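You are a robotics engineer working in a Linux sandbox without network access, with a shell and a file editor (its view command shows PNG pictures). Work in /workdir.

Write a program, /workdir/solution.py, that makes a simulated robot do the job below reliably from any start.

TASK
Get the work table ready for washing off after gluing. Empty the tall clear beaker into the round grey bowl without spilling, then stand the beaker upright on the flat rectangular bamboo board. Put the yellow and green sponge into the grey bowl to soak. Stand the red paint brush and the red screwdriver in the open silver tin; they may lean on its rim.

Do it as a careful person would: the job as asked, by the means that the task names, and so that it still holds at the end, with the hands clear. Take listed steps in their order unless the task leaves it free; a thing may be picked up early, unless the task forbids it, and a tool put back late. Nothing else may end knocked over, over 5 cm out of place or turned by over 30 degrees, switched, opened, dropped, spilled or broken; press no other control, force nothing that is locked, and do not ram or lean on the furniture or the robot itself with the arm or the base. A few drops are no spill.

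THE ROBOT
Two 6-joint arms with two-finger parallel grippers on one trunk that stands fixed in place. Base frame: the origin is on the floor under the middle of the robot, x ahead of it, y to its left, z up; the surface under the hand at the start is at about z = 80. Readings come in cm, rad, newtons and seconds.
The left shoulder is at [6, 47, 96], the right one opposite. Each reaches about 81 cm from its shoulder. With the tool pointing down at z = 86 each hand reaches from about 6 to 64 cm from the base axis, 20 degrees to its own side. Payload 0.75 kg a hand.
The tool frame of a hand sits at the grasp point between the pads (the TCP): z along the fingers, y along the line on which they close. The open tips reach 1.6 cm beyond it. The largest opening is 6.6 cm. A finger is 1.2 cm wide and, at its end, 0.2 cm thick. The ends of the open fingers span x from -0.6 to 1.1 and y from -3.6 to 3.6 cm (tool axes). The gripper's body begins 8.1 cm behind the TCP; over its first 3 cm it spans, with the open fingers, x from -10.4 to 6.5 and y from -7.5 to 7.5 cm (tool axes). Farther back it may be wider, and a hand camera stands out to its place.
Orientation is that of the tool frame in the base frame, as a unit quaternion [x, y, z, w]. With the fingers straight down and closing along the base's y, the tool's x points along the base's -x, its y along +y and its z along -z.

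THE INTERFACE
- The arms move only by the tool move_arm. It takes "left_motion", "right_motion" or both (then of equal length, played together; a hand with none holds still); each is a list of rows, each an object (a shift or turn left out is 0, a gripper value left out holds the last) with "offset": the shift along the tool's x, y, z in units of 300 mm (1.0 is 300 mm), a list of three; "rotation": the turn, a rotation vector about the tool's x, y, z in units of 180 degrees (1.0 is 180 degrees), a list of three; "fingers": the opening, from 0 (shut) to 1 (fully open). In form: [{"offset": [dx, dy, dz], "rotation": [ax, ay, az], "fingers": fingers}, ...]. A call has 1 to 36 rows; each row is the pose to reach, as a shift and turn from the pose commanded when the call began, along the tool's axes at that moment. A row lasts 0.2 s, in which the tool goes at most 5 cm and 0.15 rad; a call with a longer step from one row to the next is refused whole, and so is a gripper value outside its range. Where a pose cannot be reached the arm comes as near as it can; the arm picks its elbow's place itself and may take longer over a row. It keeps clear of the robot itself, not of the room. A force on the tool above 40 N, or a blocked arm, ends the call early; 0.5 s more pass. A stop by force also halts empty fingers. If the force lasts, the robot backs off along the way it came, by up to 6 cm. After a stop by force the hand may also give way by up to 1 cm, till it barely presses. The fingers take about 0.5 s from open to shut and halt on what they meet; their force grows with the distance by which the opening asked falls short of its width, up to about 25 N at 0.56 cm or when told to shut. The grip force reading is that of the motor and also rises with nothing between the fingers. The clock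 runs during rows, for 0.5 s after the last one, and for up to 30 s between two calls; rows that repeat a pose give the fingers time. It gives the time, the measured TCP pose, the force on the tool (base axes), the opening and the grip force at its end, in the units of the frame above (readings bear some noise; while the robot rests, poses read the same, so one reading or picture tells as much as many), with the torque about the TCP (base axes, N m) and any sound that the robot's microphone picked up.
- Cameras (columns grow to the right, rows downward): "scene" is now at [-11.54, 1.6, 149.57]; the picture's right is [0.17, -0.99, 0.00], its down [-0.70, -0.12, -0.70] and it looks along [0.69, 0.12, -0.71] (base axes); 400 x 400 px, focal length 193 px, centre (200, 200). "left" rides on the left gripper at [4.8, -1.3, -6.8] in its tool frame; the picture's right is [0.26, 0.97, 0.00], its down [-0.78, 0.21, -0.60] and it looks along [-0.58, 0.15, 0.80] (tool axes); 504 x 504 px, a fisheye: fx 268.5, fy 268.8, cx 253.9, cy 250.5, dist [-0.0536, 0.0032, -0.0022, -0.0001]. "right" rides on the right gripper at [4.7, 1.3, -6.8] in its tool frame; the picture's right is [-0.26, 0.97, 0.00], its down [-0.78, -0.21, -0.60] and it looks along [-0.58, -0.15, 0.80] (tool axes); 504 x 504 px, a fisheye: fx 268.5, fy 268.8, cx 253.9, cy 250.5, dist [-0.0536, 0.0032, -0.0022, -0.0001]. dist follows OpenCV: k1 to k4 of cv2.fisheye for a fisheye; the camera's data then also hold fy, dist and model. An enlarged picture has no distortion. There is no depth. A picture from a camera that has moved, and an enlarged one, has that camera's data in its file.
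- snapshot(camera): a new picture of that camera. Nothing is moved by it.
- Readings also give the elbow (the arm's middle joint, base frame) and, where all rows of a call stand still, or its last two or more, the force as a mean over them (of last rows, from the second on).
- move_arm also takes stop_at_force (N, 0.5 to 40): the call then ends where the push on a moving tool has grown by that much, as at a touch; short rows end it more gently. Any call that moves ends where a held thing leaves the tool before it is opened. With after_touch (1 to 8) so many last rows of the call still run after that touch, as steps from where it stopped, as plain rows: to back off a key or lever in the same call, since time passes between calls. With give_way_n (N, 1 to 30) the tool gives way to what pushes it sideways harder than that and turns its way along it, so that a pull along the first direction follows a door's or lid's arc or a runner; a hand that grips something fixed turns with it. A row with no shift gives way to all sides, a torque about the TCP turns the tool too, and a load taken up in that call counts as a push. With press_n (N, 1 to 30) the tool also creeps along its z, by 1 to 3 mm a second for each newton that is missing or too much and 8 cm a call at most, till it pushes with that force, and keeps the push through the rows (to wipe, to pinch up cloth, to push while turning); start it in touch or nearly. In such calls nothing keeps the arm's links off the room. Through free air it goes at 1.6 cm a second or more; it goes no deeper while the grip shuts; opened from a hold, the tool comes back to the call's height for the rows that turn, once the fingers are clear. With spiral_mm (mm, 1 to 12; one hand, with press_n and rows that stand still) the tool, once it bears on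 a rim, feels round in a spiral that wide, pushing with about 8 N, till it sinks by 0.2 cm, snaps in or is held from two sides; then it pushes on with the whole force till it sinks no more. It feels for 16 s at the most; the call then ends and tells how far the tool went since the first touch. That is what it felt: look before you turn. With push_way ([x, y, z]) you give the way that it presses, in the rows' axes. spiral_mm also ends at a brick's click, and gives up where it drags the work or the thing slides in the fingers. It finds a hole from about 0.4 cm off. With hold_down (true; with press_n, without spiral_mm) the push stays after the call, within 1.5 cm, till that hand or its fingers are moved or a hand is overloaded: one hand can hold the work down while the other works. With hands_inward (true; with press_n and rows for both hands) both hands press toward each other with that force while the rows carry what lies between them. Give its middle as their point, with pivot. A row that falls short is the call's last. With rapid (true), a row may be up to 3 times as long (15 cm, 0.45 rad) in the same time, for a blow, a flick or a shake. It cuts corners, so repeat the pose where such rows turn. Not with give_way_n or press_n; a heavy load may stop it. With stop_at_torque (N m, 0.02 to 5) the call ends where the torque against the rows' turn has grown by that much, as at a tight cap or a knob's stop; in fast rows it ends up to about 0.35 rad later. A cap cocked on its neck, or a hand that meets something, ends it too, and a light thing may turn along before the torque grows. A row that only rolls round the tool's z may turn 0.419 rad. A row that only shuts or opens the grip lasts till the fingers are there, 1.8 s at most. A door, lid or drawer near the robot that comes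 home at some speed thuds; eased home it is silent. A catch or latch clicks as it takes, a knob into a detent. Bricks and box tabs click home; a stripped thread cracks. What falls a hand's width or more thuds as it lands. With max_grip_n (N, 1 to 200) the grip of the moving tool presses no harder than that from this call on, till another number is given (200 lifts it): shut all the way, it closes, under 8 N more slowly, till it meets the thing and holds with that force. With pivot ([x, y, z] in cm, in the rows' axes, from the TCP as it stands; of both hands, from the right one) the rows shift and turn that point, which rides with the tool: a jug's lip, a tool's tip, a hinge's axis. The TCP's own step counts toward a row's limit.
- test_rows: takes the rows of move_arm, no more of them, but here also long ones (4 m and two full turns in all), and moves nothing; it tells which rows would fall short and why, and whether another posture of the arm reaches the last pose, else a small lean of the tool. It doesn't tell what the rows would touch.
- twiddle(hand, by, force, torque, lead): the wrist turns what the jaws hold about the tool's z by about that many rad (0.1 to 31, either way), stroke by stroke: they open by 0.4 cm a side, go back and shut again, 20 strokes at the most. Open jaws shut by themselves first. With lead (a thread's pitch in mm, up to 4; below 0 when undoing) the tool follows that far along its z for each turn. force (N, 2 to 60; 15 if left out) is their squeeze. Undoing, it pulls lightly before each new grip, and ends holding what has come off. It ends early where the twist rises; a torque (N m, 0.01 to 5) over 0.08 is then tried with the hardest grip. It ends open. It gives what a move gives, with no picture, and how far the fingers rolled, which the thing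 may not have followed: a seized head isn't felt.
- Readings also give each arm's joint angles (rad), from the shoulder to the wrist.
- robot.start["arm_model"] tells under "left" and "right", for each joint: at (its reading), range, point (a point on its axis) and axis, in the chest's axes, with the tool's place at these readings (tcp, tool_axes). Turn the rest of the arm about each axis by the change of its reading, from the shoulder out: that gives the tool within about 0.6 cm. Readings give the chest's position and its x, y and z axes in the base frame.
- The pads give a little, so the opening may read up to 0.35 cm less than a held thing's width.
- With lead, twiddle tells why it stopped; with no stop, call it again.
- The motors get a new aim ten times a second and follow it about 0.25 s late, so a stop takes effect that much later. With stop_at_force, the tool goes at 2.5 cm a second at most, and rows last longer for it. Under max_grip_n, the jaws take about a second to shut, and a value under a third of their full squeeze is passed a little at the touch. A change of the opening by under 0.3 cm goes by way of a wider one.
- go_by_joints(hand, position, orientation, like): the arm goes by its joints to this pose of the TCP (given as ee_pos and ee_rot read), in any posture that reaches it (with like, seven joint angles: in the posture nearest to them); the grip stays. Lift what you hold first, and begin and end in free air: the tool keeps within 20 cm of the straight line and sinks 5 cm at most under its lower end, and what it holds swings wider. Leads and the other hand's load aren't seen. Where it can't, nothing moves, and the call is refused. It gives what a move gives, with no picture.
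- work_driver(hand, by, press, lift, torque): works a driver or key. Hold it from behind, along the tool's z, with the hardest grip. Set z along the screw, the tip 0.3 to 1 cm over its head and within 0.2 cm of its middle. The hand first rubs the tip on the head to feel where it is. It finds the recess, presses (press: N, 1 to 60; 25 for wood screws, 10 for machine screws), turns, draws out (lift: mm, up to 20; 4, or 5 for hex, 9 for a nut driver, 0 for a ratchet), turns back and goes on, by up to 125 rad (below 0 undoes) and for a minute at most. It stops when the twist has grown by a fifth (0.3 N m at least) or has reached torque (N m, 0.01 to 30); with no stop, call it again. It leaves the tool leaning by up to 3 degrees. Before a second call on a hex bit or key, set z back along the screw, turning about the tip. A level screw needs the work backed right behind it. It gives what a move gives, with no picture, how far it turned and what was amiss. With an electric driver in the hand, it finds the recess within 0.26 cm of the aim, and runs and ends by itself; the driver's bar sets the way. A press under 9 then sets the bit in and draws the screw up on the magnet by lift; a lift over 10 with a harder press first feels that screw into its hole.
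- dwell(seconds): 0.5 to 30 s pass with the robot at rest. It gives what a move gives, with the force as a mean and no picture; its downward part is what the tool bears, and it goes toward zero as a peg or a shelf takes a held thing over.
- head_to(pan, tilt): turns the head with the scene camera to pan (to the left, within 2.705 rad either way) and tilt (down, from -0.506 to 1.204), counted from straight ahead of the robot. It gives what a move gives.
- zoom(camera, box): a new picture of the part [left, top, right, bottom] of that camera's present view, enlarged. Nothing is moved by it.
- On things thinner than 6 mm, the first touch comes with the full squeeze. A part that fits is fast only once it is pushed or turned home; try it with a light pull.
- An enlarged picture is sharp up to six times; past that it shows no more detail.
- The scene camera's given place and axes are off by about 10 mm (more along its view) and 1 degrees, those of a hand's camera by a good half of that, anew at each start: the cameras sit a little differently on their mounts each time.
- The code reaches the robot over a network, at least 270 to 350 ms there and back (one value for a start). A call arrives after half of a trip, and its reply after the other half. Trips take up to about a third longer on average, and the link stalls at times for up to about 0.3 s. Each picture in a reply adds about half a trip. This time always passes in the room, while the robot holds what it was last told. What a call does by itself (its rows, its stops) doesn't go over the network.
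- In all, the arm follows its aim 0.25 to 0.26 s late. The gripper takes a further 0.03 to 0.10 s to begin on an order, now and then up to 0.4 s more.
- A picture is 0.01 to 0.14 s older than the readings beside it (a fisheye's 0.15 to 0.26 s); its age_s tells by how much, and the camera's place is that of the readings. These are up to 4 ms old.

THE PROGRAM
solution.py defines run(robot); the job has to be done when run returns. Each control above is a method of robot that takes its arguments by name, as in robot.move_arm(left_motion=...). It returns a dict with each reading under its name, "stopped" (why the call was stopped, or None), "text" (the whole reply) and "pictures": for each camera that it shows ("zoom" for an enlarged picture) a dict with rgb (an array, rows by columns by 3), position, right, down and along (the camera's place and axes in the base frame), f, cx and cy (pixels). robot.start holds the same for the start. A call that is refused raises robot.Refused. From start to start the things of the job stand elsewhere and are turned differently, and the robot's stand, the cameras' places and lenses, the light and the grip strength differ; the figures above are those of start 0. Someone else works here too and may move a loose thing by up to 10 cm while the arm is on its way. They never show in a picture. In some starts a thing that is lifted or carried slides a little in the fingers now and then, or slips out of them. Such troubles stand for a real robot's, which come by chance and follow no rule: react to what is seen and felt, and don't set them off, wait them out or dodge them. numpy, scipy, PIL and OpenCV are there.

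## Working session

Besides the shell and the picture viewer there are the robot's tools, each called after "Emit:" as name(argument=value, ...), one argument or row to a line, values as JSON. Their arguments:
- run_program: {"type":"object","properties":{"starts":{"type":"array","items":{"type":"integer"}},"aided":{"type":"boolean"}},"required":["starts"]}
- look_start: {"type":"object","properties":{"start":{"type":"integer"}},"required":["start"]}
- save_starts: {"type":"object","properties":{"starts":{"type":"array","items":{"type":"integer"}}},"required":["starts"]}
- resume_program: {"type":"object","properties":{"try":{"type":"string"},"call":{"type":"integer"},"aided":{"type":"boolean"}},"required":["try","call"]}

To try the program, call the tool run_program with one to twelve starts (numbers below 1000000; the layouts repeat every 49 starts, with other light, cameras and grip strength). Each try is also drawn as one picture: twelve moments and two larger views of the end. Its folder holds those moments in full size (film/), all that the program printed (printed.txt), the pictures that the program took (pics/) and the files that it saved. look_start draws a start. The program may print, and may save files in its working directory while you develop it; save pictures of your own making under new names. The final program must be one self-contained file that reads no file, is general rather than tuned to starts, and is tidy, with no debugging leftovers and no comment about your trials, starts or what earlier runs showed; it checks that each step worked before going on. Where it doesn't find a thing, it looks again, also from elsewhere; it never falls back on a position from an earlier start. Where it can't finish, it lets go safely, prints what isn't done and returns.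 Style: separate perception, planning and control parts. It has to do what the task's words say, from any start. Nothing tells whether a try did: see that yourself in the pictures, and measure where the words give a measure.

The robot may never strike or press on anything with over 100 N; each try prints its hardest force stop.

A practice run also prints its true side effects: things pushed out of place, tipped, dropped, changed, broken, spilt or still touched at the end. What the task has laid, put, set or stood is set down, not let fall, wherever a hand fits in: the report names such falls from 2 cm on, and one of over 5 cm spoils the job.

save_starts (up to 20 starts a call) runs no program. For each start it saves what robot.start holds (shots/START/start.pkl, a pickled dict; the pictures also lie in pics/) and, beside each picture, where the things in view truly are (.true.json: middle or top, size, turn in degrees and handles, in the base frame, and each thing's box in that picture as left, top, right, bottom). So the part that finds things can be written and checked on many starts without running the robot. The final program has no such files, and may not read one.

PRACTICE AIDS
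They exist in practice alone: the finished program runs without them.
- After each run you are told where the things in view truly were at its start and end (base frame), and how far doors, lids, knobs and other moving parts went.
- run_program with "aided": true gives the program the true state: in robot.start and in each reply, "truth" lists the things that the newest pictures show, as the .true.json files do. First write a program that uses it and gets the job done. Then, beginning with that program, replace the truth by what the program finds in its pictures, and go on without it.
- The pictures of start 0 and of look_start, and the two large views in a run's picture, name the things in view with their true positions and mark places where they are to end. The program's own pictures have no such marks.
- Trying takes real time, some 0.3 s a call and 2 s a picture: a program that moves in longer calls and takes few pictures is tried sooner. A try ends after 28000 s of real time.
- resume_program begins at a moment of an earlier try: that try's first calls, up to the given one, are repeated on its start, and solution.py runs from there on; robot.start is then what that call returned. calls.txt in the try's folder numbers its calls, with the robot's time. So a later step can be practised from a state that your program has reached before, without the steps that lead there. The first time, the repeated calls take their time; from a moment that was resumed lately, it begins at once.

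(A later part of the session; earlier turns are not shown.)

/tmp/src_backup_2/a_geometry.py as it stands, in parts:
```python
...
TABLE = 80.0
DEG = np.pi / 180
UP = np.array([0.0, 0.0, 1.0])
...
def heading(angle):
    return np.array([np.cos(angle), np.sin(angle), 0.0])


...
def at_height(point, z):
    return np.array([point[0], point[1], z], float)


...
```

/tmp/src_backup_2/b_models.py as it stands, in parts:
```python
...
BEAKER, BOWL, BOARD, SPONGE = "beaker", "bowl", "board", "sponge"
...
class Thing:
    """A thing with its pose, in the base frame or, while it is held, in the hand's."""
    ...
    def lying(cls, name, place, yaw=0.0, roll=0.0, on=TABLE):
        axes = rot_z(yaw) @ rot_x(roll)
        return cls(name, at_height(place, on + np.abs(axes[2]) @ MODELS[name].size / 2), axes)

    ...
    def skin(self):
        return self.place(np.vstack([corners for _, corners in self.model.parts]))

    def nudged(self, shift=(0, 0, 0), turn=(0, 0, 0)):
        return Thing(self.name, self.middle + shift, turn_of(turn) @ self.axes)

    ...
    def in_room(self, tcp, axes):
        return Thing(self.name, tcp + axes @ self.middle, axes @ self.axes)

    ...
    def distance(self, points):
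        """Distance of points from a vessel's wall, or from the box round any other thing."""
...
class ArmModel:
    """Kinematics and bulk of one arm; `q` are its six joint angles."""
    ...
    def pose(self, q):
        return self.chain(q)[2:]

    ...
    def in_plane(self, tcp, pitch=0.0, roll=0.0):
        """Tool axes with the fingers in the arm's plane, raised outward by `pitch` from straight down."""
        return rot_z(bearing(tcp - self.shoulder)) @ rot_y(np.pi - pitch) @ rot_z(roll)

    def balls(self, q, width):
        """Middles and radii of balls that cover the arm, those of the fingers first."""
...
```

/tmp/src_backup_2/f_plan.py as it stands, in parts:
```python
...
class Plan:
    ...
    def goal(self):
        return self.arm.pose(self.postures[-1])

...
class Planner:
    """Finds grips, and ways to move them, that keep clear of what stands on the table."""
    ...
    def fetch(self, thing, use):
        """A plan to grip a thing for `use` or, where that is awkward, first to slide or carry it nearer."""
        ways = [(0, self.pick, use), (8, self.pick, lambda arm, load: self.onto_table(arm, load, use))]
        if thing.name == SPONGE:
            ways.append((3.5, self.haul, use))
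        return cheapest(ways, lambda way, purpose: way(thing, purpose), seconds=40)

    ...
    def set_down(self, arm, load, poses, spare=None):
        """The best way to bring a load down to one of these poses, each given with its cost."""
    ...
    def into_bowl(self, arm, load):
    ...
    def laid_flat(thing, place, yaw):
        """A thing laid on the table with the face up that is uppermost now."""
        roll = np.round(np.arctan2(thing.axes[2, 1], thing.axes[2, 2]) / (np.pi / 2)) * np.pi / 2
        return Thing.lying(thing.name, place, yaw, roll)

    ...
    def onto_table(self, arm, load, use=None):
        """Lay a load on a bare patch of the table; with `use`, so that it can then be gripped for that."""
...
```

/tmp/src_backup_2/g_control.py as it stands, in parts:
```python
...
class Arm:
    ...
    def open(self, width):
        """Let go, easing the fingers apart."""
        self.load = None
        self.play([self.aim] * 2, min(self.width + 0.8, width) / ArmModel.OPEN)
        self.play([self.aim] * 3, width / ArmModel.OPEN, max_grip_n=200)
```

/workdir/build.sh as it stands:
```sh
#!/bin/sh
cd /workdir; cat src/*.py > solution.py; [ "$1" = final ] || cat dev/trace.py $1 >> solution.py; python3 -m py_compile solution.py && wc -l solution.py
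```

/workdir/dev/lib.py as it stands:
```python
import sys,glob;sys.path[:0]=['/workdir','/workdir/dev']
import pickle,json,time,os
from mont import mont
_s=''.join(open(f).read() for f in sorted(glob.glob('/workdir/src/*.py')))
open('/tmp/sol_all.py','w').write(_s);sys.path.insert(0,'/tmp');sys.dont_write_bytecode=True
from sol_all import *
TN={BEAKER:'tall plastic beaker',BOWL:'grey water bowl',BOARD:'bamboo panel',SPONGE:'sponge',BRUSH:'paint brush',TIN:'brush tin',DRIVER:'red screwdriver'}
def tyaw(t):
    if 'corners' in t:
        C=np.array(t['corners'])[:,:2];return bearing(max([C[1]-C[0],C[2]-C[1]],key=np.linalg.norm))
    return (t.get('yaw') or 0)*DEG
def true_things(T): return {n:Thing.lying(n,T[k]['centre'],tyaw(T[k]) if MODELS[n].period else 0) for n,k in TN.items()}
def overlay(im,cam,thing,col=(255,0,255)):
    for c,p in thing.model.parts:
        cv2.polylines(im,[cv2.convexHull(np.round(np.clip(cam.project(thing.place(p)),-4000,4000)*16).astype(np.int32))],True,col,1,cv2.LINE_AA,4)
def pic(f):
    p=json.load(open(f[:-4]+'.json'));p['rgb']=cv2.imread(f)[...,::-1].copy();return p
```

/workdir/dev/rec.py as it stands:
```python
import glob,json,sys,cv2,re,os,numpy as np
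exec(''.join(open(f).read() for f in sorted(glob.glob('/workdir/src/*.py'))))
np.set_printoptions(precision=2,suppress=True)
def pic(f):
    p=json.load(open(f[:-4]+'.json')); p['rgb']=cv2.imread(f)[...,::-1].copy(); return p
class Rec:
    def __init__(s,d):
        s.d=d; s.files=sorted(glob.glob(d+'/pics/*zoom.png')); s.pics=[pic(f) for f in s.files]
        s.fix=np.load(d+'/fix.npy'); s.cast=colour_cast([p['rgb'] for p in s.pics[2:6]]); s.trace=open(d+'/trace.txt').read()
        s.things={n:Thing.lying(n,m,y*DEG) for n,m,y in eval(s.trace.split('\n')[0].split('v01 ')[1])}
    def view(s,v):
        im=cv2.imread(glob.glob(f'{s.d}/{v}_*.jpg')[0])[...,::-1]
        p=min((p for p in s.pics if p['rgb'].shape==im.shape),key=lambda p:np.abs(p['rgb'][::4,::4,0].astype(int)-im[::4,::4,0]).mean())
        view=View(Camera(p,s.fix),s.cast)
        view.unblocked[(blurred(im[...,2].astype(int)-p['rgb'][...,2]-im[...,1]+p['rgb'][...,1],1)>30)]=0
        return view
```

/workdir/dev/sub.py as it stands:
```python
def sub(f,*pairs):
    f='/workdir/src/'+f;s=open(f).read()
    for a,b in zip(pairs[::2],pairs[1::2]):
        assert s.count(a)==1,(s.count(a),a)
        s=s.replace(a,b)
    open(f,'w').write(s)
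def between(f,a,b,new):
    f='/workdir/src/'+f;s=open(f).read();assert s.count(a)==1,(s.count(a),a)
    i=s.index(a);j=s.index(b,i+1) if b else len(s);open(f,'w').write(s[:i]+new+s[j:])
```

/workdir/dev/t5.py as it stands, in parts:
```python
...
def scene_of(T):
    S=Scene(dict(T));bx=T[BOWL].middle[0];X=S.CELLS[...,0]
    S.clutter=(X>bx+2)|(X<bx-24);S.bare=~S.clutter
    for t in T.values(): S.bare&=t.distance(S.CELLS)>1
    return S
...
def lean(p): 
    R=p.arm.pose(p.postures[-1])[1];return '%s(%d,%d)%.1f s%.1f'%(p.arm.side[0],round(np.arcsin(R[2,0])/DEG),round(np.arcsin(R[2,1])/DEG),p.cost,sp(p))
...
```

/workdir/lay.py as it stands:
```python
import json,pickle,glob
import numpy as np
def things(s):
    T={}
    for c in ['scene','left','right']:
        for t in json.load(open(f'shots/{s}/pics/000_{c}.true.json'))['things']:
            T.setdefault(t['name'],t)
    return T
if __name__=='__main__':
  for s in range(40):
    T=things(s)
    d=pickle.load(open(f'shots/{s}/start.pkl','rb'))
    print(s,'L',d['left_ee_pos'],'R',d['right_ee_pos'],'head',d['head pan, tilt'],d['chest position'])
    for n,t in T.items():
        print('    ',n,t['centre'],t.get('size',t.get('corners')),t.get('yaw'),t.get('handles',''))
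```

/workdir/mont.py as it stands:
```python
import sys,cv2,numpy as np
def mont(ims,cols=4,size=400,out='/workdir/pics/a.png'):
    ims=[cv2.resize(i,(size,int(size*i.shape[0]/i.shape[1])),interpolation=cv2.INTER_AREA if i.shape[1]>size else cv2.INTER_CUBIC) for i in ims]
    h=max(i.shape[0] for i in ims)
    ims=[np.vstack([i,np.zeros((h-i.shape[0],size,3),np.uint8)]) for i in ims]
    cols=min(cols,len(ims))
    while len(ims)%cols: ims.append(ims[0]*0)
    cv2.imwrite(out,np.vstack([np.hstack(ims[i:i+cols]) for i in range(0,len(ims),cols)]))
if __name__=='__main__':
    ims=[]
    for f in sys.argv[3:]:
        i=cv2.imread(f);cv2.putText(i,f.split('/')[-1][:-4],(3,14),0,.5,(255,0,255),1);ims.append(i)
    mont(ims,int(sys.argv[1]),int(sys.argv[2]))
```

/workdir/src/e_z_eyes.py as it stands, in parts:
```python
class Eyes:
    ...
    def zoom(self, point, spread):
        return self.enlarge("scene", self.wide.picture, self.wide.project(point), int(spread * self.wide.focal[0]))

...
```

View /workdir/pics/a.png

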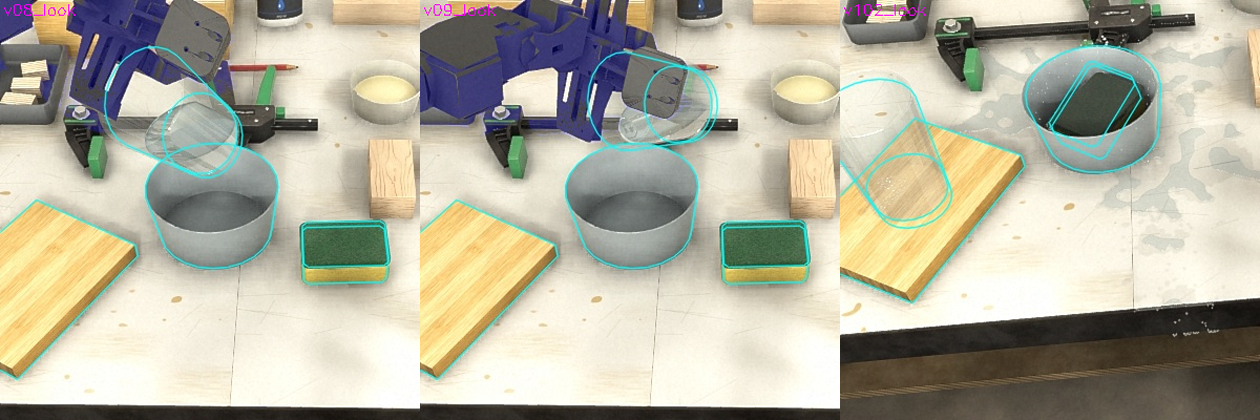

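```bash
cd /workdir; sed -n 41,110p runs/044_start2043/trace.txt | sed 's/  */ /g' | cut -c1-150; d=runs/044_start2043; python3 mont.py 6 250 $d/v1[2-9]_* $d/v2[0-9]_*
```

```text
paling_by 0.45
HAUL right cost 19.3 [54.86 -4.44 81.6 ] [-3.77 -3.28 0. ]
 m l 126.7 move<travel<step_aside [ 24. 36. 114.] err [-0.04 -0.16 -0.05] F [10. -5. 7.] w 6.56 0.0 sp 43.5 
 m r 132.5 move<travel<haul [56. -3.4 92.8] err [0.07 0.13 0.35] F [-10. -8. 2.] w 2.0 0.1 sp 55.0 
look look<unmoved<haul v13 
 m r 139.4 move<haul<take [52.2 -6.7 83.8] err [0.08 0.34 1.11] F [18. 13. -3.] w 1.97 0.0 sp 48.6 
 m r 141.6 move<shift<haul [52.2 -6.7 92.8] err [-0.03 0.17 0.55] F [-2. -2. -9.] w 2.0 0.2 sp 50.1 
 m r 146.7 move<travel<step_aside [ 24. -40. 114.] err [-0.03 -0.07 0.14] F [ 9. 5. 10.] w 6.59 0.0 sp 42.7 
look look<survey<haul v14 [('sponge', [51.2, -7.4, 81.6], 93)]
HAUL left cost 12.0 [51.17 -7.43 81.6 ] [-7.66 9.23 -0. ]
 m l 180.0 move<travel<haul [51.9 -8.4 92.4] err [-0.13 0.05 0.03] F [-14. 20. 2.] w 2.02 0.1 sp 54.8 
look look<unmoved<haul v18 
 m l 188.8 move<haul<take [46.3 -1.6 83.3] err [ 0.01 -0.52 1.4 ] F [ 11. -16. -5.] w 2.02 0.0 sp 46.0 
 m l 190.6 move<haul<take [44.4 0.7 83.4] err [ 0.08 -0.55 1.28] F [ 10. -14. -4.] w 2.02 0.1 sp 43.1 
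 m l 192.8 move<shift<haul [44.4 0.7 92.4] err [-0.06 -0.13 0.5 ] F [ -0. 3. -10.] w 2.02 0.0 sp 43.4 
 m l 198.2 move<travel<step_aside [ 24. 36. 114.] err [ 0.1 -0.15 0.14] F [ 1. -2. -7.] w 6.59 0.1 sp 43.6 
look look<survey<haul v19 [('sponge', [43.9, 1.6, 81.6], 93)]
PICK sponge left cost 5.8 lean [-18. -0.]
 m l 218.5 move<travel<pick_up [42.8 2.8 93.6] err [ 0.08 -0.17 0.16] F [-16. 18. -2.] w 6.59 0.1 sp 55.4 
look look<unmoved<pick_up v23 
 m l 221.8 move<pick_up<take [43.9 1.6 86.8] err [ 0.13 -0.47 0.6 ] F [-2. 2. 4.] w 6.59 0.1 sp 55.4 
look look<unmoved<pick_up v24 
 m l 225.1 move<shift<straddle [42.9 1.6 86.7] err [-0.11 -0.07 0.28] F [ 16. -19. -4.] w 6.59 0.0 sp 51.0 
near ['v25'] sponge match 0.91 seen 0.67 [43.7 1.3 82.2] tilt 0 
 m l 227.8 move<shift<straddle [42.9 1.6 84.7] err [-0.26 -0.06 -0.05] F [ 3. -4. 6.] w 6.59 0.0 sp 50.7 
 m l 229.6 move<shift<straddle [43.9 1.6 84.6] err [-0.03 -0.11 0.1 ] F [-15. 17. 0.] w 6.59 0.1 sp 51.4 
 m l 232.1 move<shift<straddle [45.2 1.7 83.7] err [ 0.04 -0.12 0.11] F [-20. 19. 1.] w 6.59 0.0 sp 55.7 
 m l 233.3 move<shift<pick_up [45.2 1.7 82.6] err [ 0.03 -0.01 -0.01] F [ 3. -5. 5.] w 6.59 0.1 sp 55.5 
 m l 235.7 grip<pick_up<take [45.2 1.7 82.6] err [ 0.08 0.04 -0.19] F [-6. 6. 4.] w 5.48 4.4 sp 55.5 
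 m l 236.9 grip<pick_up<take [45.2 1.7 82.6] err [ 0.08 0.03 -0.19] F [-6. 6. 4.] w 5.48 4.0 sp 55.5 
 m l 239.5 move<shift<pick_up [45.2 1.7 86.8] err [0.25 0.08 0.42] F [-2. 1. -9.] w 5.37 3.1 sp 56.2 
 m l 241.6 move<pick_up<take [42.8 2.8 93.6] err [-0.11 0.06 0.22] F [ 14. -14. -2.] w 5.37 4.1 sp 55.1 
 m l 246.1 move<travel<bring [58.7 11. 95.3] err [-0.15 0.12 0.45] F [-1. -0. 1.] w 5.37 3.7 sp 54.9 
look look<unmoved<bring v26 
 m l 250.0 move<shift<let_go [60. 10. 89.3] err [0.18 0.05 0.12] F [-21. 13. 0.] w 5.37 4.2 sp 55.3 
 m l 251.8 move<shift<let_go [59.7 10.1 86.8] err [ 0.13 0.19 -0.14] F [ 3. -1. 5.] w 5.37 3.5 sp 54.4 
 m l 253.2 move<shift<let_go [59.7 10.1 85.6] err [ 0.11 0.17 -0.03] F [ 4. -3. 5.] w 5.37 4.0 sp 54.3 
look look<stayed<let_go v27 
 m l 255.1 move<shift<touch_down [59.7 10.1 85.3] err [ 0.1 0.18 -0.07] F [ 4. -2. 5.] w 5.37 3.1 sp 54.2 
 m l 256.3 move<shift<touch_down [59.7 10.1 85. ] err [ 0.07 0.19 -0.1 ] F [ 5. -2. 6.] w 5.37 2.8 sp 54.2 
 m l 257.5 move<shift<touch_down [59.7 10.1 84.7] err [ 0.03 0.19 -0.1 ] F [ 5. -3. 6.] w 5.37 3.5 sp 54.1 
 m l 259.3 move<shift<touch_down [59.7 10.1 84.4] err [ 0.01 0.22 -0.12] F [-9. 6. 6.] w 5.18 4.6 sp 54.1 
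touch 84.23 80.53
 m l 261.1 open<let_go<soak_sponge [59.7 10.1 84.4] err [ 0.02 0.2 -0.09] F [-0. 2. 0.] w 6.02 1.2 sp 54.1 
 m l 262.8 open<let_go<soak_sponge [59.7 10.1 84.4] err [ 0.05 0.21 -0.07] F [1. 0. 1.] w 6.56 0.0 sp 54.1 
 m l 267.8 move<soak_sponge<put_away [58.7 11. 95.3] err [ 0.31 -0.04 1.21] F [ 21. -14. -0.] w 6.59 0.1 sp 55.1 
look look<in_place<soak_sponge v28 
share_of_bowl 1.0
look look<in_place<confirm v29 
share_of_bowl 0.99
PICK paint brush right cost 0.2 lean [-0. 0.]
 m l 273.8 move<travel<step_aside [ 24. 36. 114.] err [ 0.02 -0.02 -0.17] F [ 8. -7. 9.] w 6.59 0.0 sp 43.3 
 m r 280.0 move<travel<pick_up [ 36.9 -18.7 92.7] err [0.03 0.22 0.01] F [-9. -9. -0.] w 4.37 0.0 sp 45.2 
look look<unmoved<pick_up v30 
 m r 282.8 move<pick_up<take [ 36.9 -18.7 85.2] err [-0.18 0.11 -0.14] F [3. 1. 6.] w 4.37 0.0 sp 42.9 
weak paint brush v31 0.00 0.48
look look<unmoved<pick_up v31 [('paint brush', None)]
 m r 284.5 move<shift<pick_up [ 36.9 -18.7 85.2] err [-0.19 0.11 -0.22] F [2. 2. 6.] w 4.37 0.0 sp 42.9 
 m r 286.8 move<pick_up<take [ 36.9 -18.7 92.7] err [-0.02 0.2 0.23] F [-1. -1. -9.] w 4.37 0.1 sp 45.2 
 m r 292.8 move<travel<step_aside [ 24. -40. 114.] err [ 0.02 -0.03 -0.11] F [9. 4. 8.] w 6.59 0.1 sp 42.6 
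look look<survey<search_by_head v32 [('paint brush', [42.4, -26.3, 80.6], -11)]
PICK paint brush right cost 0.2 lean [-0. 0.]
 m r 301.3 move<travel<pick_up [ 37.4 -25.3 92.7] err [-0.11 -0.02 -0.21] F [2. 0. 7.] w 4.37 0.0 sp 41.5 
look look<unmoved<pick_up v36 
 m r 304.1 move<pick_up<take [ 37.4 -25.3 85.2] err [-0.07 0.15 -0.07] F [3. 1. 6.] w 4.37 0.1 sp 39.3 
look look<unmoved<pick_up v37 
 m r 306.4 move<shift<pick_up [ 37.4 -25.3 82.9] err [-0.09 0.17 -0.06] F [3. 2. 5.] w 4.37 0.0 sp 38.9 
look look<stayed<pick_up v38 
 m r 308.4 move<shift<touch_down [ 37.4 -25.3 82.6] err [-0.12 0.17 -0.12] F [2. 2. 6.] w 4.37 0.1 sp 38.8 
 m r 309.6 move<shift<touch_down [ 37.4 -25.3 82.3] err [-0.16 0.12 -0.08] F [2. 2. 6.] w 4.37 0.0 sp 38.7 
```

View /workdir/pics/a.png

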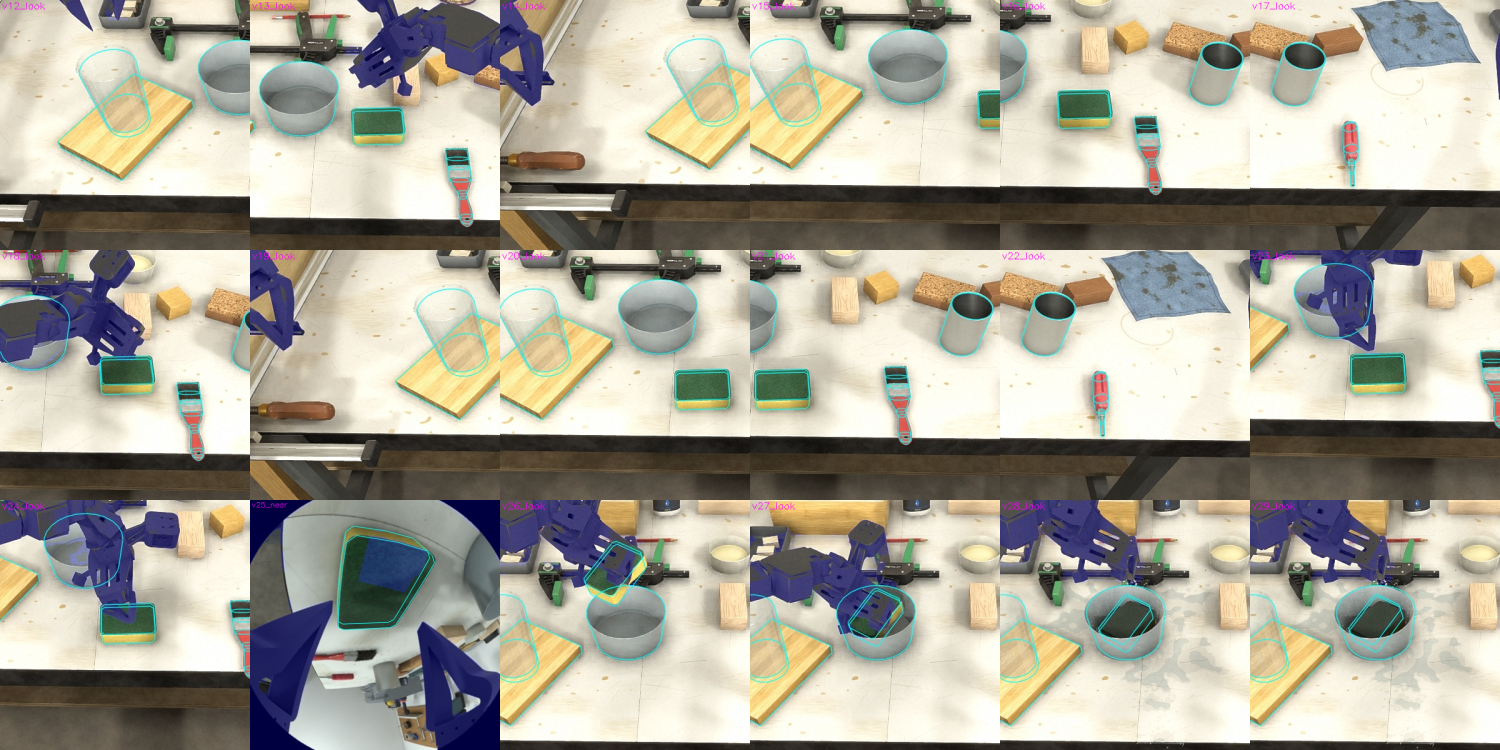

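```bash
cd /workdir; grep -n " 25[3-9]\.\| 26[0-9]\." runs/044_start2043/calls.txt; cat > dev/x_one.py <<'EOF'

def _run(robot):
    r = robot.zoom(camera="scene", box=[140, 130, 230, 220])
    print([(t['name'], t['centre'], t.get('tilt')) for t in r.get('truth') or [] if t['name'] in ('sponge', 'grey water bowl')])
    print([l for l in robot.start['text'].split('\n') if not l.startswith(('right', 'chest', 'head'))])
EOF
./build.sh dev/x_one.py
```

```text
87:87 253.2 s move_arm
88:88 253.5 s zoom
89:89 255.1 s move_arm
90:90 256.3 s move_arm
91:91 257.5 s move_arm
92:92 259.3 s move_arm
93:93 261.1 s move_arm
94:94 262.8 s move_arm
95:95 267.8 s move_arm
96:96 268.1 s zoom
97:97 268.7 s zoom
1832 solution.py
```

Emit:
resume_program(
  try="044_start2043",
  call=91,
  aided=true,
)

```text
start 2043: the program ran to its end; ended at 258 s after 1 calls; force stops 0; side effects: sponge is still touched; picture: runs/045_start2043/film.png
truly, at the start (base frame, cm): tall plastic beaker middle [38.8, 1.1, 86.0], turned 96.0 degrees; grey water bowl middle [60.0, 10.0, 83.0], turned -90.0 degrees; bamboo panel middle [50.3, 29.5, 80.9], turned -30.0 degrees; sponge middle [54.9, -4.4, 81.6]; paint brush middle [42.1, -18.6, 80.6], turned 1.0 degrees; brush tin middle [57.6, -31.3, 84.2], turned 131.0 degrees; red screwdriver middle [41.9, -38.5, 81.1], turned 170.0 degrees
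truly, at the end (base frame, cm): tall plastic beaker middle [51.2, 29.8, 87.9], turned -89.0 degrees; grey water bowl middle [60.0, 10.0, 83.0], turned -90.0 degrees; bamboo panel middle [50.3, 29.5, 80.9], turned -30.0 degrees; sponge middle [60.3, 10.3, 83.8]; paint brush middle [42.1, -18.6, 80.6], turned 1.0 degrees; brush tin middle [57.6, -31.3, 84.2], turned 131.0 degrees; grey sander stand middle [76.7, 161.6, 37.5], turned -90.0 degrees; red screwdriver middle [41.9, -38.5, 81.1], turned 170.0 degrees; green trigger clamp jaw middle [78.2, 9.3, 81.4], slid to 12.0 (shut 0.0, open 15.0); green trigger clamp middle [73.5, 14.0, 81.7], turned -90.0 degrees; maple glue block middle [67.0, -10.0, 81.6], turned 0.0 degrees; green trigger clamp trigger middle [83.4, 5.1, 81.3], turned to -0.0 degrees (shut 0.0, open 22.0); bamboo glue block middle [71.0, -17.5, 81.6], turned -62.0 degrees; pencil middle [90.0, 10.0, 80.4], turned -87.0 degrees; glue dish middle [83.0, -10.0, 81.7], turned -90.0 degrees; plywood offcut middle [81.0, 36.2, 81.1], turned -99.0 degrees
truly, parts that move: long trigger clamp release button slides from 0 (shut) to 5 (open) mm: -0 at the start, -0 to -0 on the way, -0 at the end; long trigger clamp trigger turns from 0 (shut) to 22 (open) degrees: -0 at the start, -0 to -0 on the way, -0 at the end; long trigger clamp jaw slides from 0 (shut) to 610 (open) mm: 444.8 at the start, 444.8 to 444.8 on the way, 444.8 at the end; side parallel clamp release button slides from 0 (shut) to 5 (open) mm: -0 at the start, -0 to -0 on the way, -0 at the end; front parallel clamp handle turns from -2880 (shut) to 2880 (open) degrees: 0 at the start, 0 to 0 on the way, 0 at the end; side parallel clamp jaw slides from 0 (shut) to 660 (open) mm: 626.3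 at the start, 626.3 to 626.3 on the way, 626.3 at the end; front parallel clamp release button slides from 0 (shut) to 5 (open) mm: -0 at the start, -0 to -0 on the way, -0 at the end; side parallel clamp handle turns from -2880 (shut) to 2880 (open) degrees: -0 at the start, -0 to -0 on the way, -0 at the end
[('grey water bowl', [60.0, 10.0, 83.0], 0), ('sponge', [60.3, 10.3, 83.8], None)]
['clock: 257.5', 'left_ee_pos: [59.71, 10.3, 84.57]', 'left_ee_rot: [0.281, 0.914, -0.087, 0.279]', 'left_wrist_force: [4.8, -3.0, 5.9]', 'left_torque: [0.23, 0.31, -0.03]', 'left_grip_width: 5.37', 'left_grasp_force: 3.6', 'left_joint angles: [0.6, 0.819, 0.0, 1.129, -0.003, 0.6, 0.007]', 'left_elbow: [27.39, 32.31, 112.1]', "left joints allow a turn about the tool's z of: [2.967, -2.967]"]
```

Emit:
resume_program(
  try="044_start2043",
  call=92,
  aided=true,
)

```text
start 2043: the program ran to its end; ended at 260 s after 1 calls; force stops 0; side effects: water bowl is still touched; sponge is still touched; picture: runs/046_start2043/film.png
truly, at the start (base frame, cm): tall plastic beaker middle [38.8, 1.1, 86.0], turned 96.0 degrees; grey water bowl middle [60.0, 10.0, 83.0], turned -90.0 degrees; bamboo panel middle [50.3, 29.5, 80.9], turned -30.0 degrees; sponge middle [54.9, -4.4, 81.6]; paint brush middle [42.1, -18.6, 80.6], turned 1.0 degrees; brush tin middle [57.6, -31.3, 84.2], turned 131.0 degrees; red screwdriver middle [41.9, -38.5, 81.1], turned 170.0 degrees
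truly, at the end (base frame, cm): tall plastic beaker middle [51.2, 29.8, 87.9], turned -89.0 degrees; grey water bowl middle [60.0, 10.0, 83.0], turned -90.0 degrees; bamboo panel middle [50.3, 29.5, 80.9], turned -30.0 degrees; sponge middle [60.2, 10.3, 83.5]; paint brush middle [42.1, -18.6, 80.6], turned 1.0 degrees; brush tin middle [57.6, -31.3, 84.2], turned 131.0 degrees; grey sander stand middle [76.7, 161.6, 37.5], turned -90.0 degrees; red screwdriver middle [41.9, -38.5, 81.1], turned 170.0 degrees; green trigger clamp jaw middle [78.2, 9.3, 81.4], slid to 12.0 (shut 0.0, open 15.0); green trigger clamp middle [73.5, 14.0, 81.7], turned -90.0 degrees; maple glue block middle [67.0, -10.0, 81.6], turned 0.0 degrees; green trigger clamp trigger middle [83.4, 5.1, 81.3], turned to -0.0 degrees (shut 0.0, open 22.0); bamboo glue block middle [71.0, -17.5, 81.6], turned -62.0 degrees; pencil middle [90.0, 10.0, 80.4], turned -87.0 degrees; glue dish middle [83.0, -10.0, 81.7], turned -90.0 degrees; scrap tray middle [84.5, 36.0, 81.5], turned 0.0 degrees
truly, parts that move: green trigger clamp jaw slides from 0 (shut) to 150 (open) mm: 120 at the start, 120 to 120 on the way, 120 at the end; green trigger clamp trigger turns from 0 (shut) to 22 (open) degrees: -0 at the start, -0 to -0 on the way, -0 at the end
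[('grey water bowl', [60.0, 10.0, 83.0], 0), ('sponge', [60.2, 10.3, 83.5], None)]
['clock: 259.3', 'left_ee_pos: [59.69, 10.3, 84.26]', 'left_ee_rot: [0.281, 0.914, -0.086, 0.279]', 'left_wrist_force: [-9.1, 6.4, 5.3]', 'left_torque: [0.17, 0.08, -0.01]', 'left_grip_width: 5.18', 'left_grasp_force: 4.4', 'left_joint angles: [0.6, 0.824, 0.0, 1.129, -0.003, 0.597, 0.005]', 'left_elbow: [27.49, 32.31, 112.0]', "left joints allow a turn about the tool's z of: [2.967, -2.967]"]
```

Emit:
resume_program(
  try="044_start2043",
  call=94,
  aided=true,
)

```text
start 2043: the program ran to its end; ended at 263 s after 1 calls; force stops 0; side effects: spilled 34 ml or g; water bowl is still touched; something was spilt; picture: runs/047_start2043/film.png
truly, at the start (base frame, cm): tall plastic beaker middle [38.8, 1.1, 86.0], turned 96.0 degrees; grey water bowl middle [60.0, 10.0, 83.0], turned -90.0 degrees; bamboo panel middle [50.3, 29.5, 80.9], turned -30.0 degrees; sponge middle [54.9, -4.4, 81.6]; paint brush middle [42.1, -18.6, 80.6], turned 1.0 degrees; brush tin middle [57.6, -31.3, 84.2], turned 131.0 degrees; red screwdriver middle [41.9, -38.5, 81.1], turned 170.0 degrees
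truly, at the end (base frame, cm): tall plastic beaker middle [51.2, 29.8, 87.9], turned -89.0 degrees; grey water bowl middle [60.0, 10.4, 83.0], turned -91.0 degrees; bamboo panel middle [50.3, 29.5, 80.9], turned -30.0 degrees; sponge middle [60.5, 10.1, 82.0]; paint brush middle [42.1, -18.6, 80.6], turned 1.0 degrees; brush tin middle [57.6, -31.3, 84.2], turned 131.0 degrees; grey sander stand middle [76.7, 161.6, 37.5], turned -90.0 degrees; red screwdriver middle [41.9, -38.5, 81.1], turned 170.0 degrees; green trigger clamp jaw middle [78.2, 9.3, 81.4], slid to 12.0 (shut 0.0, open 15.0); green trigger clamp middle [73.5, 14.0, 81.7], turned -90.0 degrees; maple glue block middle [67.0, -10.0, 81.6], turned 0.0 degrees; green trigger clamp trigger middle [83.4, 5.1, 81.3], turned to -0.0 degrees (shut 0.0, open 22.0); bamboo glue block middle [71.0, -17.5, 81.6], turned -62.0 degrees; pencil middle [90.0, 10.0, 80.4], turned -87.0 degrees; glue dish middle [83.0, -10.0, 81.7], turned -90.0 degrees; scrap tray middle [84.5, 36.0, 81.5], turned 0.0 degrees
truly, parts that move: green trigger clamp jaw slides from 0 (shut) to 150 (open) mm: 120 at the start, 120 to 120 on the way, 120 at the end; green trigger clamp trigger turns from 0 (shut) to 22 (open) degrees: -0 at the start, -0 to -0 on the way, -0 at the end
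[('grey water bowl', [60.0, 10.4, 83.0], 0), ('sponge', [60.5, 10.1, 82.0], None)]
['clock: 262.8', 'left_ee_pos: [59.73, 10.29, 84.31]', 'left_ee_rot: [0.282, 0.914, -0.085, 0.28]', 'left_wrist_force: [0.9, 0.0, 1.4]', 'left_mean force: [0.49, 0.01, 1.08]', 'left_torque: [0.13, 0.29, 0.03]', 'left_grip_width: 6.56', 'left_grasp_force: 0.0', 'left_joint angles: [0.6, 0.824, 0.0, 1.129, -0.005, 0.597, 0.003]', 'left_elbow: [27.49, 32.28, 112.0]', "left joints allow a turn about the tool's z of: [2.967, -2.967]"]
```

```bash
cd /workdir; cat dev/t5.py; cat > dev/t21.py <<'EOF'
from rec import *
a=ArmModel('left'); q=np.array([0.6,0.824,1.129,-0.003,0.597,0.005]); bowl=Thing.lying(BOWL,(60,10))
for w in (5.2,6.6):
    m,r=a.balls(q,w); g=bowl.distance(m)-r; i=np.argsort(g)[:4]; tcp,ax=a.pose(q); print(w,g[i],((m[i]-tcp)@ax))
EOF
cd dev; python3 t21.py; cd ..; python3 - <<'EOF'
import json,collections
c=collections.defaultdict(list)
for s in range(49):
    for t in json.load(open(f'shots/{s}/pics/000_scene.true.json'))['things']:
        if t['name']=='grey water bowl': c[tuple(t['centre'][:2])].append(s)
for k in sorted(c): print(k,c[k])
EOF
```

```text
from lib import *
from lay import things
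np.set_printoptions(precision=1,suppress=True,linewidth=150)
arms=[ArmModel('left'),ArmModel('right')]
def scene_of(T):
    S=Scene(dict(T));bx=T[BOWL].middle[0];X=S.CELLS[...,0]
    S.clutter=(X>bx+2)|(X<bx-24);S.bare=~S.clutter
    for t in T.values(): S.bare&=t.distance(S.CELLS)>1
    return S
def sp(p): return max(p.arm.span(*p.arm.pose(q)) for q in p.postures)
def lean(p): 
    R=p.arm.pose(p.postures[-1])[1];return '%s(%d,%d)%.1f s%.1f'%(p.arm.side[0],round(np.arcsin(R[2,0])/DEG),round(np.arcsin(R[2,1])/DEG),p.cost,sp(p))
def sim(S):
    P=Planner(S,arms);out=[]
    for n,use in((BEAKER,P.pour_and_stand),(SPONGE,P.into_bowl),(BRUSH,P.into_tin),(DRIVER,P.into_tin)):
        t0=time.time();p=P.fetch(S.things[n],use)
        while p and (p.hauls or not use(p.arm,p.load)):
            if p.hauls:
                d=at_height(p.goal[0]-p.arm.pose(p.postures[-2])[0],0);S.things[n]=S.things[n].nudged(d);out.append('HAUL '+lean(p)+str(d[:2]))
            else:
                r=P.onto_table(p.arm,p.load,use);S.things[n]=p.load.in_room(*p.arm.pose(r.postures[-1]));out.append('RELOC '+lean(p)+str(S.things[n].middle[:2]))
            p=P.fetch(S.things[n],use)
        if not p: out.append(n+' FAIL');continue
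        old=S.things.pop(n);S.bare|=(old.distance(S.CELLS)<=4)&~S.clutter
        u=use(p.arm,p.load);P.route(p.arm,p.postures[0],u.postures[0],2,p.load)
        if n==BEAKER: u=P.onto_board(p.arm,p.load)
        S.things[n]=p.load.in_room(*p.arm.pose(u.postures[-1]))
        if n==BRUSH:
            S.stowed.add(n)
            b=S.things[n];tip=b.place([8.25,0,0]);R=tipped(bearing(tip-p.arm.shoulder),8*DEG);S.things[n]=Thing(n,tip+R@(b.middle-tip),R@b.axes)
        out.append('' if p.cost<2 else lean(p)+'>%.1f s%.1f'%(u.cost,sp(u))+(' %ds'%(time.time()-t0) if time.time()-t0>2 else ''))
    return out
if __name__=='__main__':
  for s in list(map(int,sys.argv[1:])) or range(49):
    try: T=true_things(things(s))
    except KeyError as e: print(s,'no truth',e);continue
    print(s,' | '.join(sim(scene_of(T))),flush=True)
5.2 [0.56 0.56 0.62 1.03] [[ 5.2  -1.5  -7.6 ]
 [ 1.6   3.75 -5.3 ]
 [ 1.6  -3.75 -5.3 ]
 [ 1.25  3.55 -3.5 ]]
6.6 [0.34 0.39 0.5  0.56] [[ 1.6   4.45 -5.3 ]
 [ 1.6  -4.45 -5.3 ]
 [ 1.25  4.25 -3.5 ]
 [ 5.2  -1.5  -7.6 ]]
(55.0, 20.0) [9, 10, 11, 29, 38]
(55.0, 25.0) [1, 5, 6, 7, 16, 18, 19, 21, 22, 24, 27, 40, 41, 47, 48]
(55.0, 30.0) [0, 17, 25, 26, 28, 30, 32, 33, 35, 36, 37, 42, 43, 45]
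(60.0, 10.0) [34]
(60.0, 20.0) [23, 44, 46]
(60.0, 25.0) [2, 4, 13, 14, 20, 39]
(60.0, 30.0) [3, 8, 12, 15, 31]
```

```bash
cd /workdir; cat > dev/t22.py <<'EOF'
from t5 import *
from multiprocessing import Pool
def one(s):
    try: T=true_things(things(s))
    except KeyError as e: return f'{s} no truth'
    S=scene_of(T);P=Planner(S,arms);old=S.things[BEAKER];S.bare|=(old.distance(S.CELLS)<=5)&~S.clutter;S.things[BEAKER]=Thing.lying(BEAKER,T[BOARD].middle,on=81.9)
    n,use,out=SPONGE,P.into_bowl,'';t0=time.process_time()
    p=P.fetch(S.things[n],use)
    while p and (p.hauls or not use(p.arm,p.load)) and len(out)<4:
        if p.hauls: S.things[n]=S.things[n].nudged(at_height(p.goal[0]-p.arm.pose(p.postures[-2])[0],0));out+='H'
        else: r=P.onto_table(p.arm,p.load,use);S.things[n]=p.load.in_room(*r.goal);out+='R'
        p=P.fetch(S.things[n],use)
    if not p or p.hauls or not use(p.arm,p.load): return f'{s} FAIL {out}'
    u=use(p.arm,p.load);m,r=u.arm.balls(u.postures[-1],6.6);gap=(T[BOWL].distance(m)-r).min();sp_=p.load.in_room(*u.goal)
    return (f'{s} {T[BOWL].middle[:2]} {out} {lean(p)} > {lean(u)} gap {gap:.1f} z {sp_.middle[2]:.1f} q5 {u.postures[-1][5]:.1f} {time.process_time()-t0:.0f}s') if gap<1.3 or p.cost>4 or len(sys.argv)>1 else f'{s}:{gap:.1f}'
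if __name__=='__main__':
    r=Pool(4).map(one,list(map(int,sys.argv[1:])) or range(49),1)
    print('\n'.join(x for x in r if len(x)>7)); print(' '.join(x for x in r if len(x)<=7))
EOF
cd dev; nproc; time OMP_NUM_THREADS=1 python3 t22.py
```

```text
2multiprocessing.pool.RemoteTraceback: 
"""
Traceback (most recent call last):
  File "/workdir/dev/t22.py", line 4, in one
    try: T=true_things(things(s))
                       ~~~~~~^^^
  File "/workdir/lay.py", line 6, in things
    for t in json.load(open(f'shots/{s}/pics/000_{c}.true.json'))['things']:
                       ~~~~^^^^^^^^^^^^^^^^^^^^^^^^^^^^^^^^^^^^^
FileNotFoundError: [Errno 2] No such file or directory: 'shots/0/pics/000_scene.true.json'
"""

The above exception was the direct cause of the following exception:

Traceback (most recent call last):
  File "/workdir/dev/t22.py", line 17, in <module>
    r=Pool(4).map(one,list(map(int,sys.argv[1:])) or range(49),1)
FileNotFoundError: [Errno 2] No such file or directory: 'shots/0/pics/000_scene.true.json'

real	0m0.462s
user	0m0.390s
sys	0m0.054s
```

```bash
cd /workdir; sed -i 's/Pool(4)/Pool(2)/' dev/t22.py; time OMP_NUM_THREADS=1 python3 dev/t22.py
```

```text
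11 [55. 20.]  l(-30,0)4.9 s55.4 > l(-22,0)1.7 s51.5 gap 1.1 z 82.8 q5 -0.0 8s
13 [60. 25.]  l(-30,0)4.9 s55.6 > l(-14,0)1.6 s55.1 gap 1.7 z 83.4 q5 0.0 7s
23 [60. 20.]  l(-30,0)4.9 s55.0 > l(-22,0)1.7 s55.0 gap 1.1 z 82.8 q5 0.0 7s
28 [55. 30.]  l(-18,0)3.7 s55.9 > l(-18,0)1.4 s48.8 gap 0.9 z 82.2 q5 -0.0 6s
34 [60. 10.] HH l(-18,0)5.7 s55.0 > l(-34,0)3.8 s55.0 gap 0.5 z 83.4 q5 -0.0 59s
35 [55. 30.]  l(-18,0)4.1 s55.9 > l(-18,0)1.4 s48.8 gap 0.9 z 82.2 q5 -0.0 4s
44 [60. 20.]  l(-30,0)4.7 s55.0 > l(-22,0)1.7 s55.0 gap 1.1 z 82.8 q5 -0.0 10s
46 [60. 20.] H l(-6,0)2.9 s55.0 > l(-22,0)2.2 s55.0 gap 1.2 z 83.4 q5 0.0 21s
48 [55. 25.]  l(6,0)2.0 s55.6 > l(6,0)0.8 s55.1 gap 1.3 z 82.2 q5 -1.5 1s
0:1.5 1:1.5 2:1.4 3:1.3 4:1.4 5:1.5 6:1.3 7:1.5 8:1.5 9:1.5 10:1.3 12:1.5 14:1.4 15:1.5 16:1.5 17:1.5 18:1.5 19:1.5 20:1.4 21:1.5 22:1.3 24:1.3 25:1.5 26:1.5 27:1.5 29:1.5 30:1.5 31:1.5 32:1.5 33:1.5 36:1.5 37:1.5 38:1.5 39:1.4 40:1.3 41:1.5 42:1.5 43:1.5 45:1.5 47:1.5
real	2m4.965s
user	3m58.062s
sys	0m0.452s
```

```bash
cd /workdir/dev && python3 - <<'EOF'
from sub import *
between('f_plan.py','    def into_bowl(','    @staticmethod\n    def laid_flat','''    def into_bowl(self, arm, load):
        """Lay a load on the bowl's floor; the more the hand leans, the farther from the rim that it leans over."""
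        bowl = self.scene.things[BOWL].middle
        held = load.in_room(bowl, arm.in_plane(bowl))
        poses = []
        for turn, slope in product(np.arange(-180, 180, 15) * DEG, np.array([0, 8, -8, 16, -16]) * DEG):
            flat = self.laid_flat(held, bowl, held.yaw + turn)
            pose = flat.nudged(turn=heading(flat.yaw + np.pi / 2) * slope)
            lean = at_height(pose.axes @ load.axes[2], 0)
            rise = 0.6 + max(TABLE - pose.skin()[:, 2].min(), 2 * np.linalg.norm(lean))
            poses.append((abs(slope) * 5 + abs(turn) / 20, pose.nudged(2 * lean + rise * UP)))
        return self.set_down(arm, load, poses)

''')
EOF
cd ..; time OMP_NUM_THREADS=1 python3 dev/t22.py
```

```text
9 [55. 20.]  l(24,0)5.2 s56.0 > l(24,0)1.1 s55.0 gap 1.1 z 83.0 q5 -1.8 5s
11 [55. 20.]  l(30,0)4.8 s55.0 > l(30,0)1.8 s54.3 gap 0.8 z 83.2 q5 -1.6 7s
13 [60. 25.]  l(30,0)4.7 s55.2 > l(22,0)1.6 s55.0 gap 1.2 z 82.9 q5 -2.1 5s
23 [60. 20.]  l(24,0)4.7 s55.6 > l(24,0)1.2 s55.0 gap 1.1 z 83.0 q5 -2.4 6s
34 [60. 10.] HH l(-30,0)6.0 s52.2 > l(-30,0)2.4 s56.0 gap 0.7 z 83.2 q5 -0.0 59s
44 [60. 20.]  l(-24,0)4.0 s55.8 > l(-24,0)1.3 s55.0 gap 1.0 z 83.0 q5 0.0 8s
0:1.5 1:1.5 2:1.5 3:1.5 4:1.5 5:1.5 6:1.5 7:1.5 8:1.5 10:1.5 12:1.5 14:1.5 15:1.5 16:1.5 17:1.5 18:1.5 19:1.5 20:1.5 21:1.5 22:1.5 24:1.5 25:1.5 26:1.5 27:1.5 28:1.5 29:1.6 30:1.5 31:1.5 32:1.5 33:1.5 35:1.5 36:1.6 37:1.5 38:1.6 39:1.5 40:1.5 41:1.5 42:1.5 43:1.5 45:1.5 46:1.4 47:1.5 48:1.5
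real	1m44.969s
user	3m20.626s
sys	0m0.385s
```

```bash
cd /workdir; d=runs/044_start2043; awk '/^PICK screwdriver/{c++} c==1' $d/trace.txt | grep -v "touch_down \[" | sed 's/  */ /g' | cut -c1-170 | sed -n 12,48p; python3 mont.py 4 330 $d/v5[2-9]_*
```

```text
 m r 399.2 grip<pick_up<take [ 46.7 -39.5 81.6] err [0.02 0.24 0.08] F [ 2. 3. 12.] w 2.11 33.4 sp 41.7 
 m r 401.6 move<shift<pick_up [ 46.7 -39.5 85.4] err [ 0.13 -0.17 0.07] F [ -2. 0. -10.] w 2.11 32.9 sp 42.4 
 m r 403.7 move<pick_up<take [ 46.7 -39.5 92.7] err [ 0.11 -0.23 0.14] F [ -0. -0. -10.] w 2.11 33.3 sp 44.6 
 m r 410.9 move<travel<bring [ 58.3 -31. 103.9] err [-0.03 0.13 -0.25] F [ 2. -0. 5.] w 2.11 32.9 sp 36.8 
look look<unmoved<bring v50 
 m l 416.8 move<travel<stand_tool [ 43.7 -7.4 115.4] err [-0.15 0.04 0.16] F [-18. 23. -13.] w 6.59 0.1 sp 58.7 
held ['v51', 'v52'] screwdriver match 0.94 seen 0.59 [ 61.1 -32.8 100.9] tilt 54 ('tip shift', array([ 8.14, -5.6 , 5.1 ])) 
 m r 425.0 move<travel<bring [ 58.1 -31.5 103.2] err [-0.05 -0.16 -0.38] F [2. 1. 6.] w 2.11 32.9 sp 42.6 
look look<unmoved<bring v53 
 m r 427.4 move<shift<let_go [ 58.2 -31.4 100.7] err [-0.04 -0.15 -0.33] F [ 2. -0. 6.] w 2.11 33.6 sp 41.8 
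 m r 429.1 move<shift<let_go [ 58.2 -31.4 99.4] err [-0. -0.09 -0.3 ] F [3. 1. 6.] w 2.11 32.8 sp 41.4 
 m r 430.5 move<shift<let_go [ 57.8 -31.5 98.1] err [-0.1 -0.13 -0.31] F [2. 2. 7.] w 2.11 32.4 sp 40.4 
 m r 432.0 move<shift<let_go [ 57.8 -31.5 96.8] err [-0.04 -0.11 -0.24] F [4. 0. 6.] w 2.11 32.6 sp 40.0 
 m r 433.4 move<shift<let_go [ 57.4 -31.6 95.5] err [-0.04 -0.03 -0.21] F [3. 1. 6.] w 2.11 32.8 sp 39.3 
 m r 434.8 move<shift<let_go [ 57.2 -31.8 94.3] err [-0.07 -0.1 -0.32] F [3. 0. 6.] w 2.11 33.5 sp 38.6 
 m r 436.2 move<shift<let_go [ 57.2 -31.8 93. ] err [-0.02 -0.35 -0.32] F [4. 1. 6.] w 2.11 33.0 sp 38.3 
look look<stayed<let_go v54 
 m r 440.5 ease_off<touch_down<let_go [ 57.2 -31.8 92.4] err [ 0.08 -0.31 0.08] F [1. 1. 8.] w 2.11 33.1 sp 38.2 
touch 92.51 81.53
 m r 442.7 open<let_go<stand_tool [ 57.2 -31.8 92.4] err [ 0.13 -0.31 0.14] F [3. 2. 2.] w 2.89 0.0 sp 38.2 ['heard: thud'] 
 m r 444.3 open<let_go<stand_tool [ 57.2 -31.8 92.4] err [ 0.06 -0.34 0. ] F [0. 1. 2.] w 4.81 0.0 sp 38.2 
 m r 447.2 move<shift<stand_tool [ 54. -32.7 96.1] err [-0.03 -0.27 0.12] F [15. 4. -6.] w 4.81 0.1 sp 35.9 
 m r 449.6 move<shift<stand_tool [ 54. -32.7 106.1] err [ 0.02 -0.2 0.22] F [ 1. -0. -9.] w 4.81 0.0 sp 40.5 
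look look<in_place<confirm v55 
tin ['v56', 'v57'] screwdriver match 0.10 seen 0.12 [ 58.4 -31.8 85.8] tilt 38 
 m r 456.0 move<travel<step_aside [ 24. -40. 114.] err [0.09 0.26 0. ] F [ 1. -1. -9.] w 6.59 0.1 sp 42.7 
look look<in_place<confirm v58 
tin ['v59', 'v60'] screwdriver match 0.11 seen 0.13 [ 58.4 -31.8 85.7] tilt 39 
 m l 463.7 move<travel<step_aside [ 24. 36. 114.] err [ 0.06 -0.16 -0.1 ] F [ 9. -8. 9.] w 6.59 0.0 sp 43.4 
look look<in_place<confirm v61 
tin ['v62'] screwdriver match 0.28 seen 0.06 [ 57.4 -31.2 86.4] tilt 29 
TROUBLE the screwdriver is not seen at the tin
look look<survey<recover v63 [('screwdriver', [52.3, -17.0, 81.1], -117)]
```

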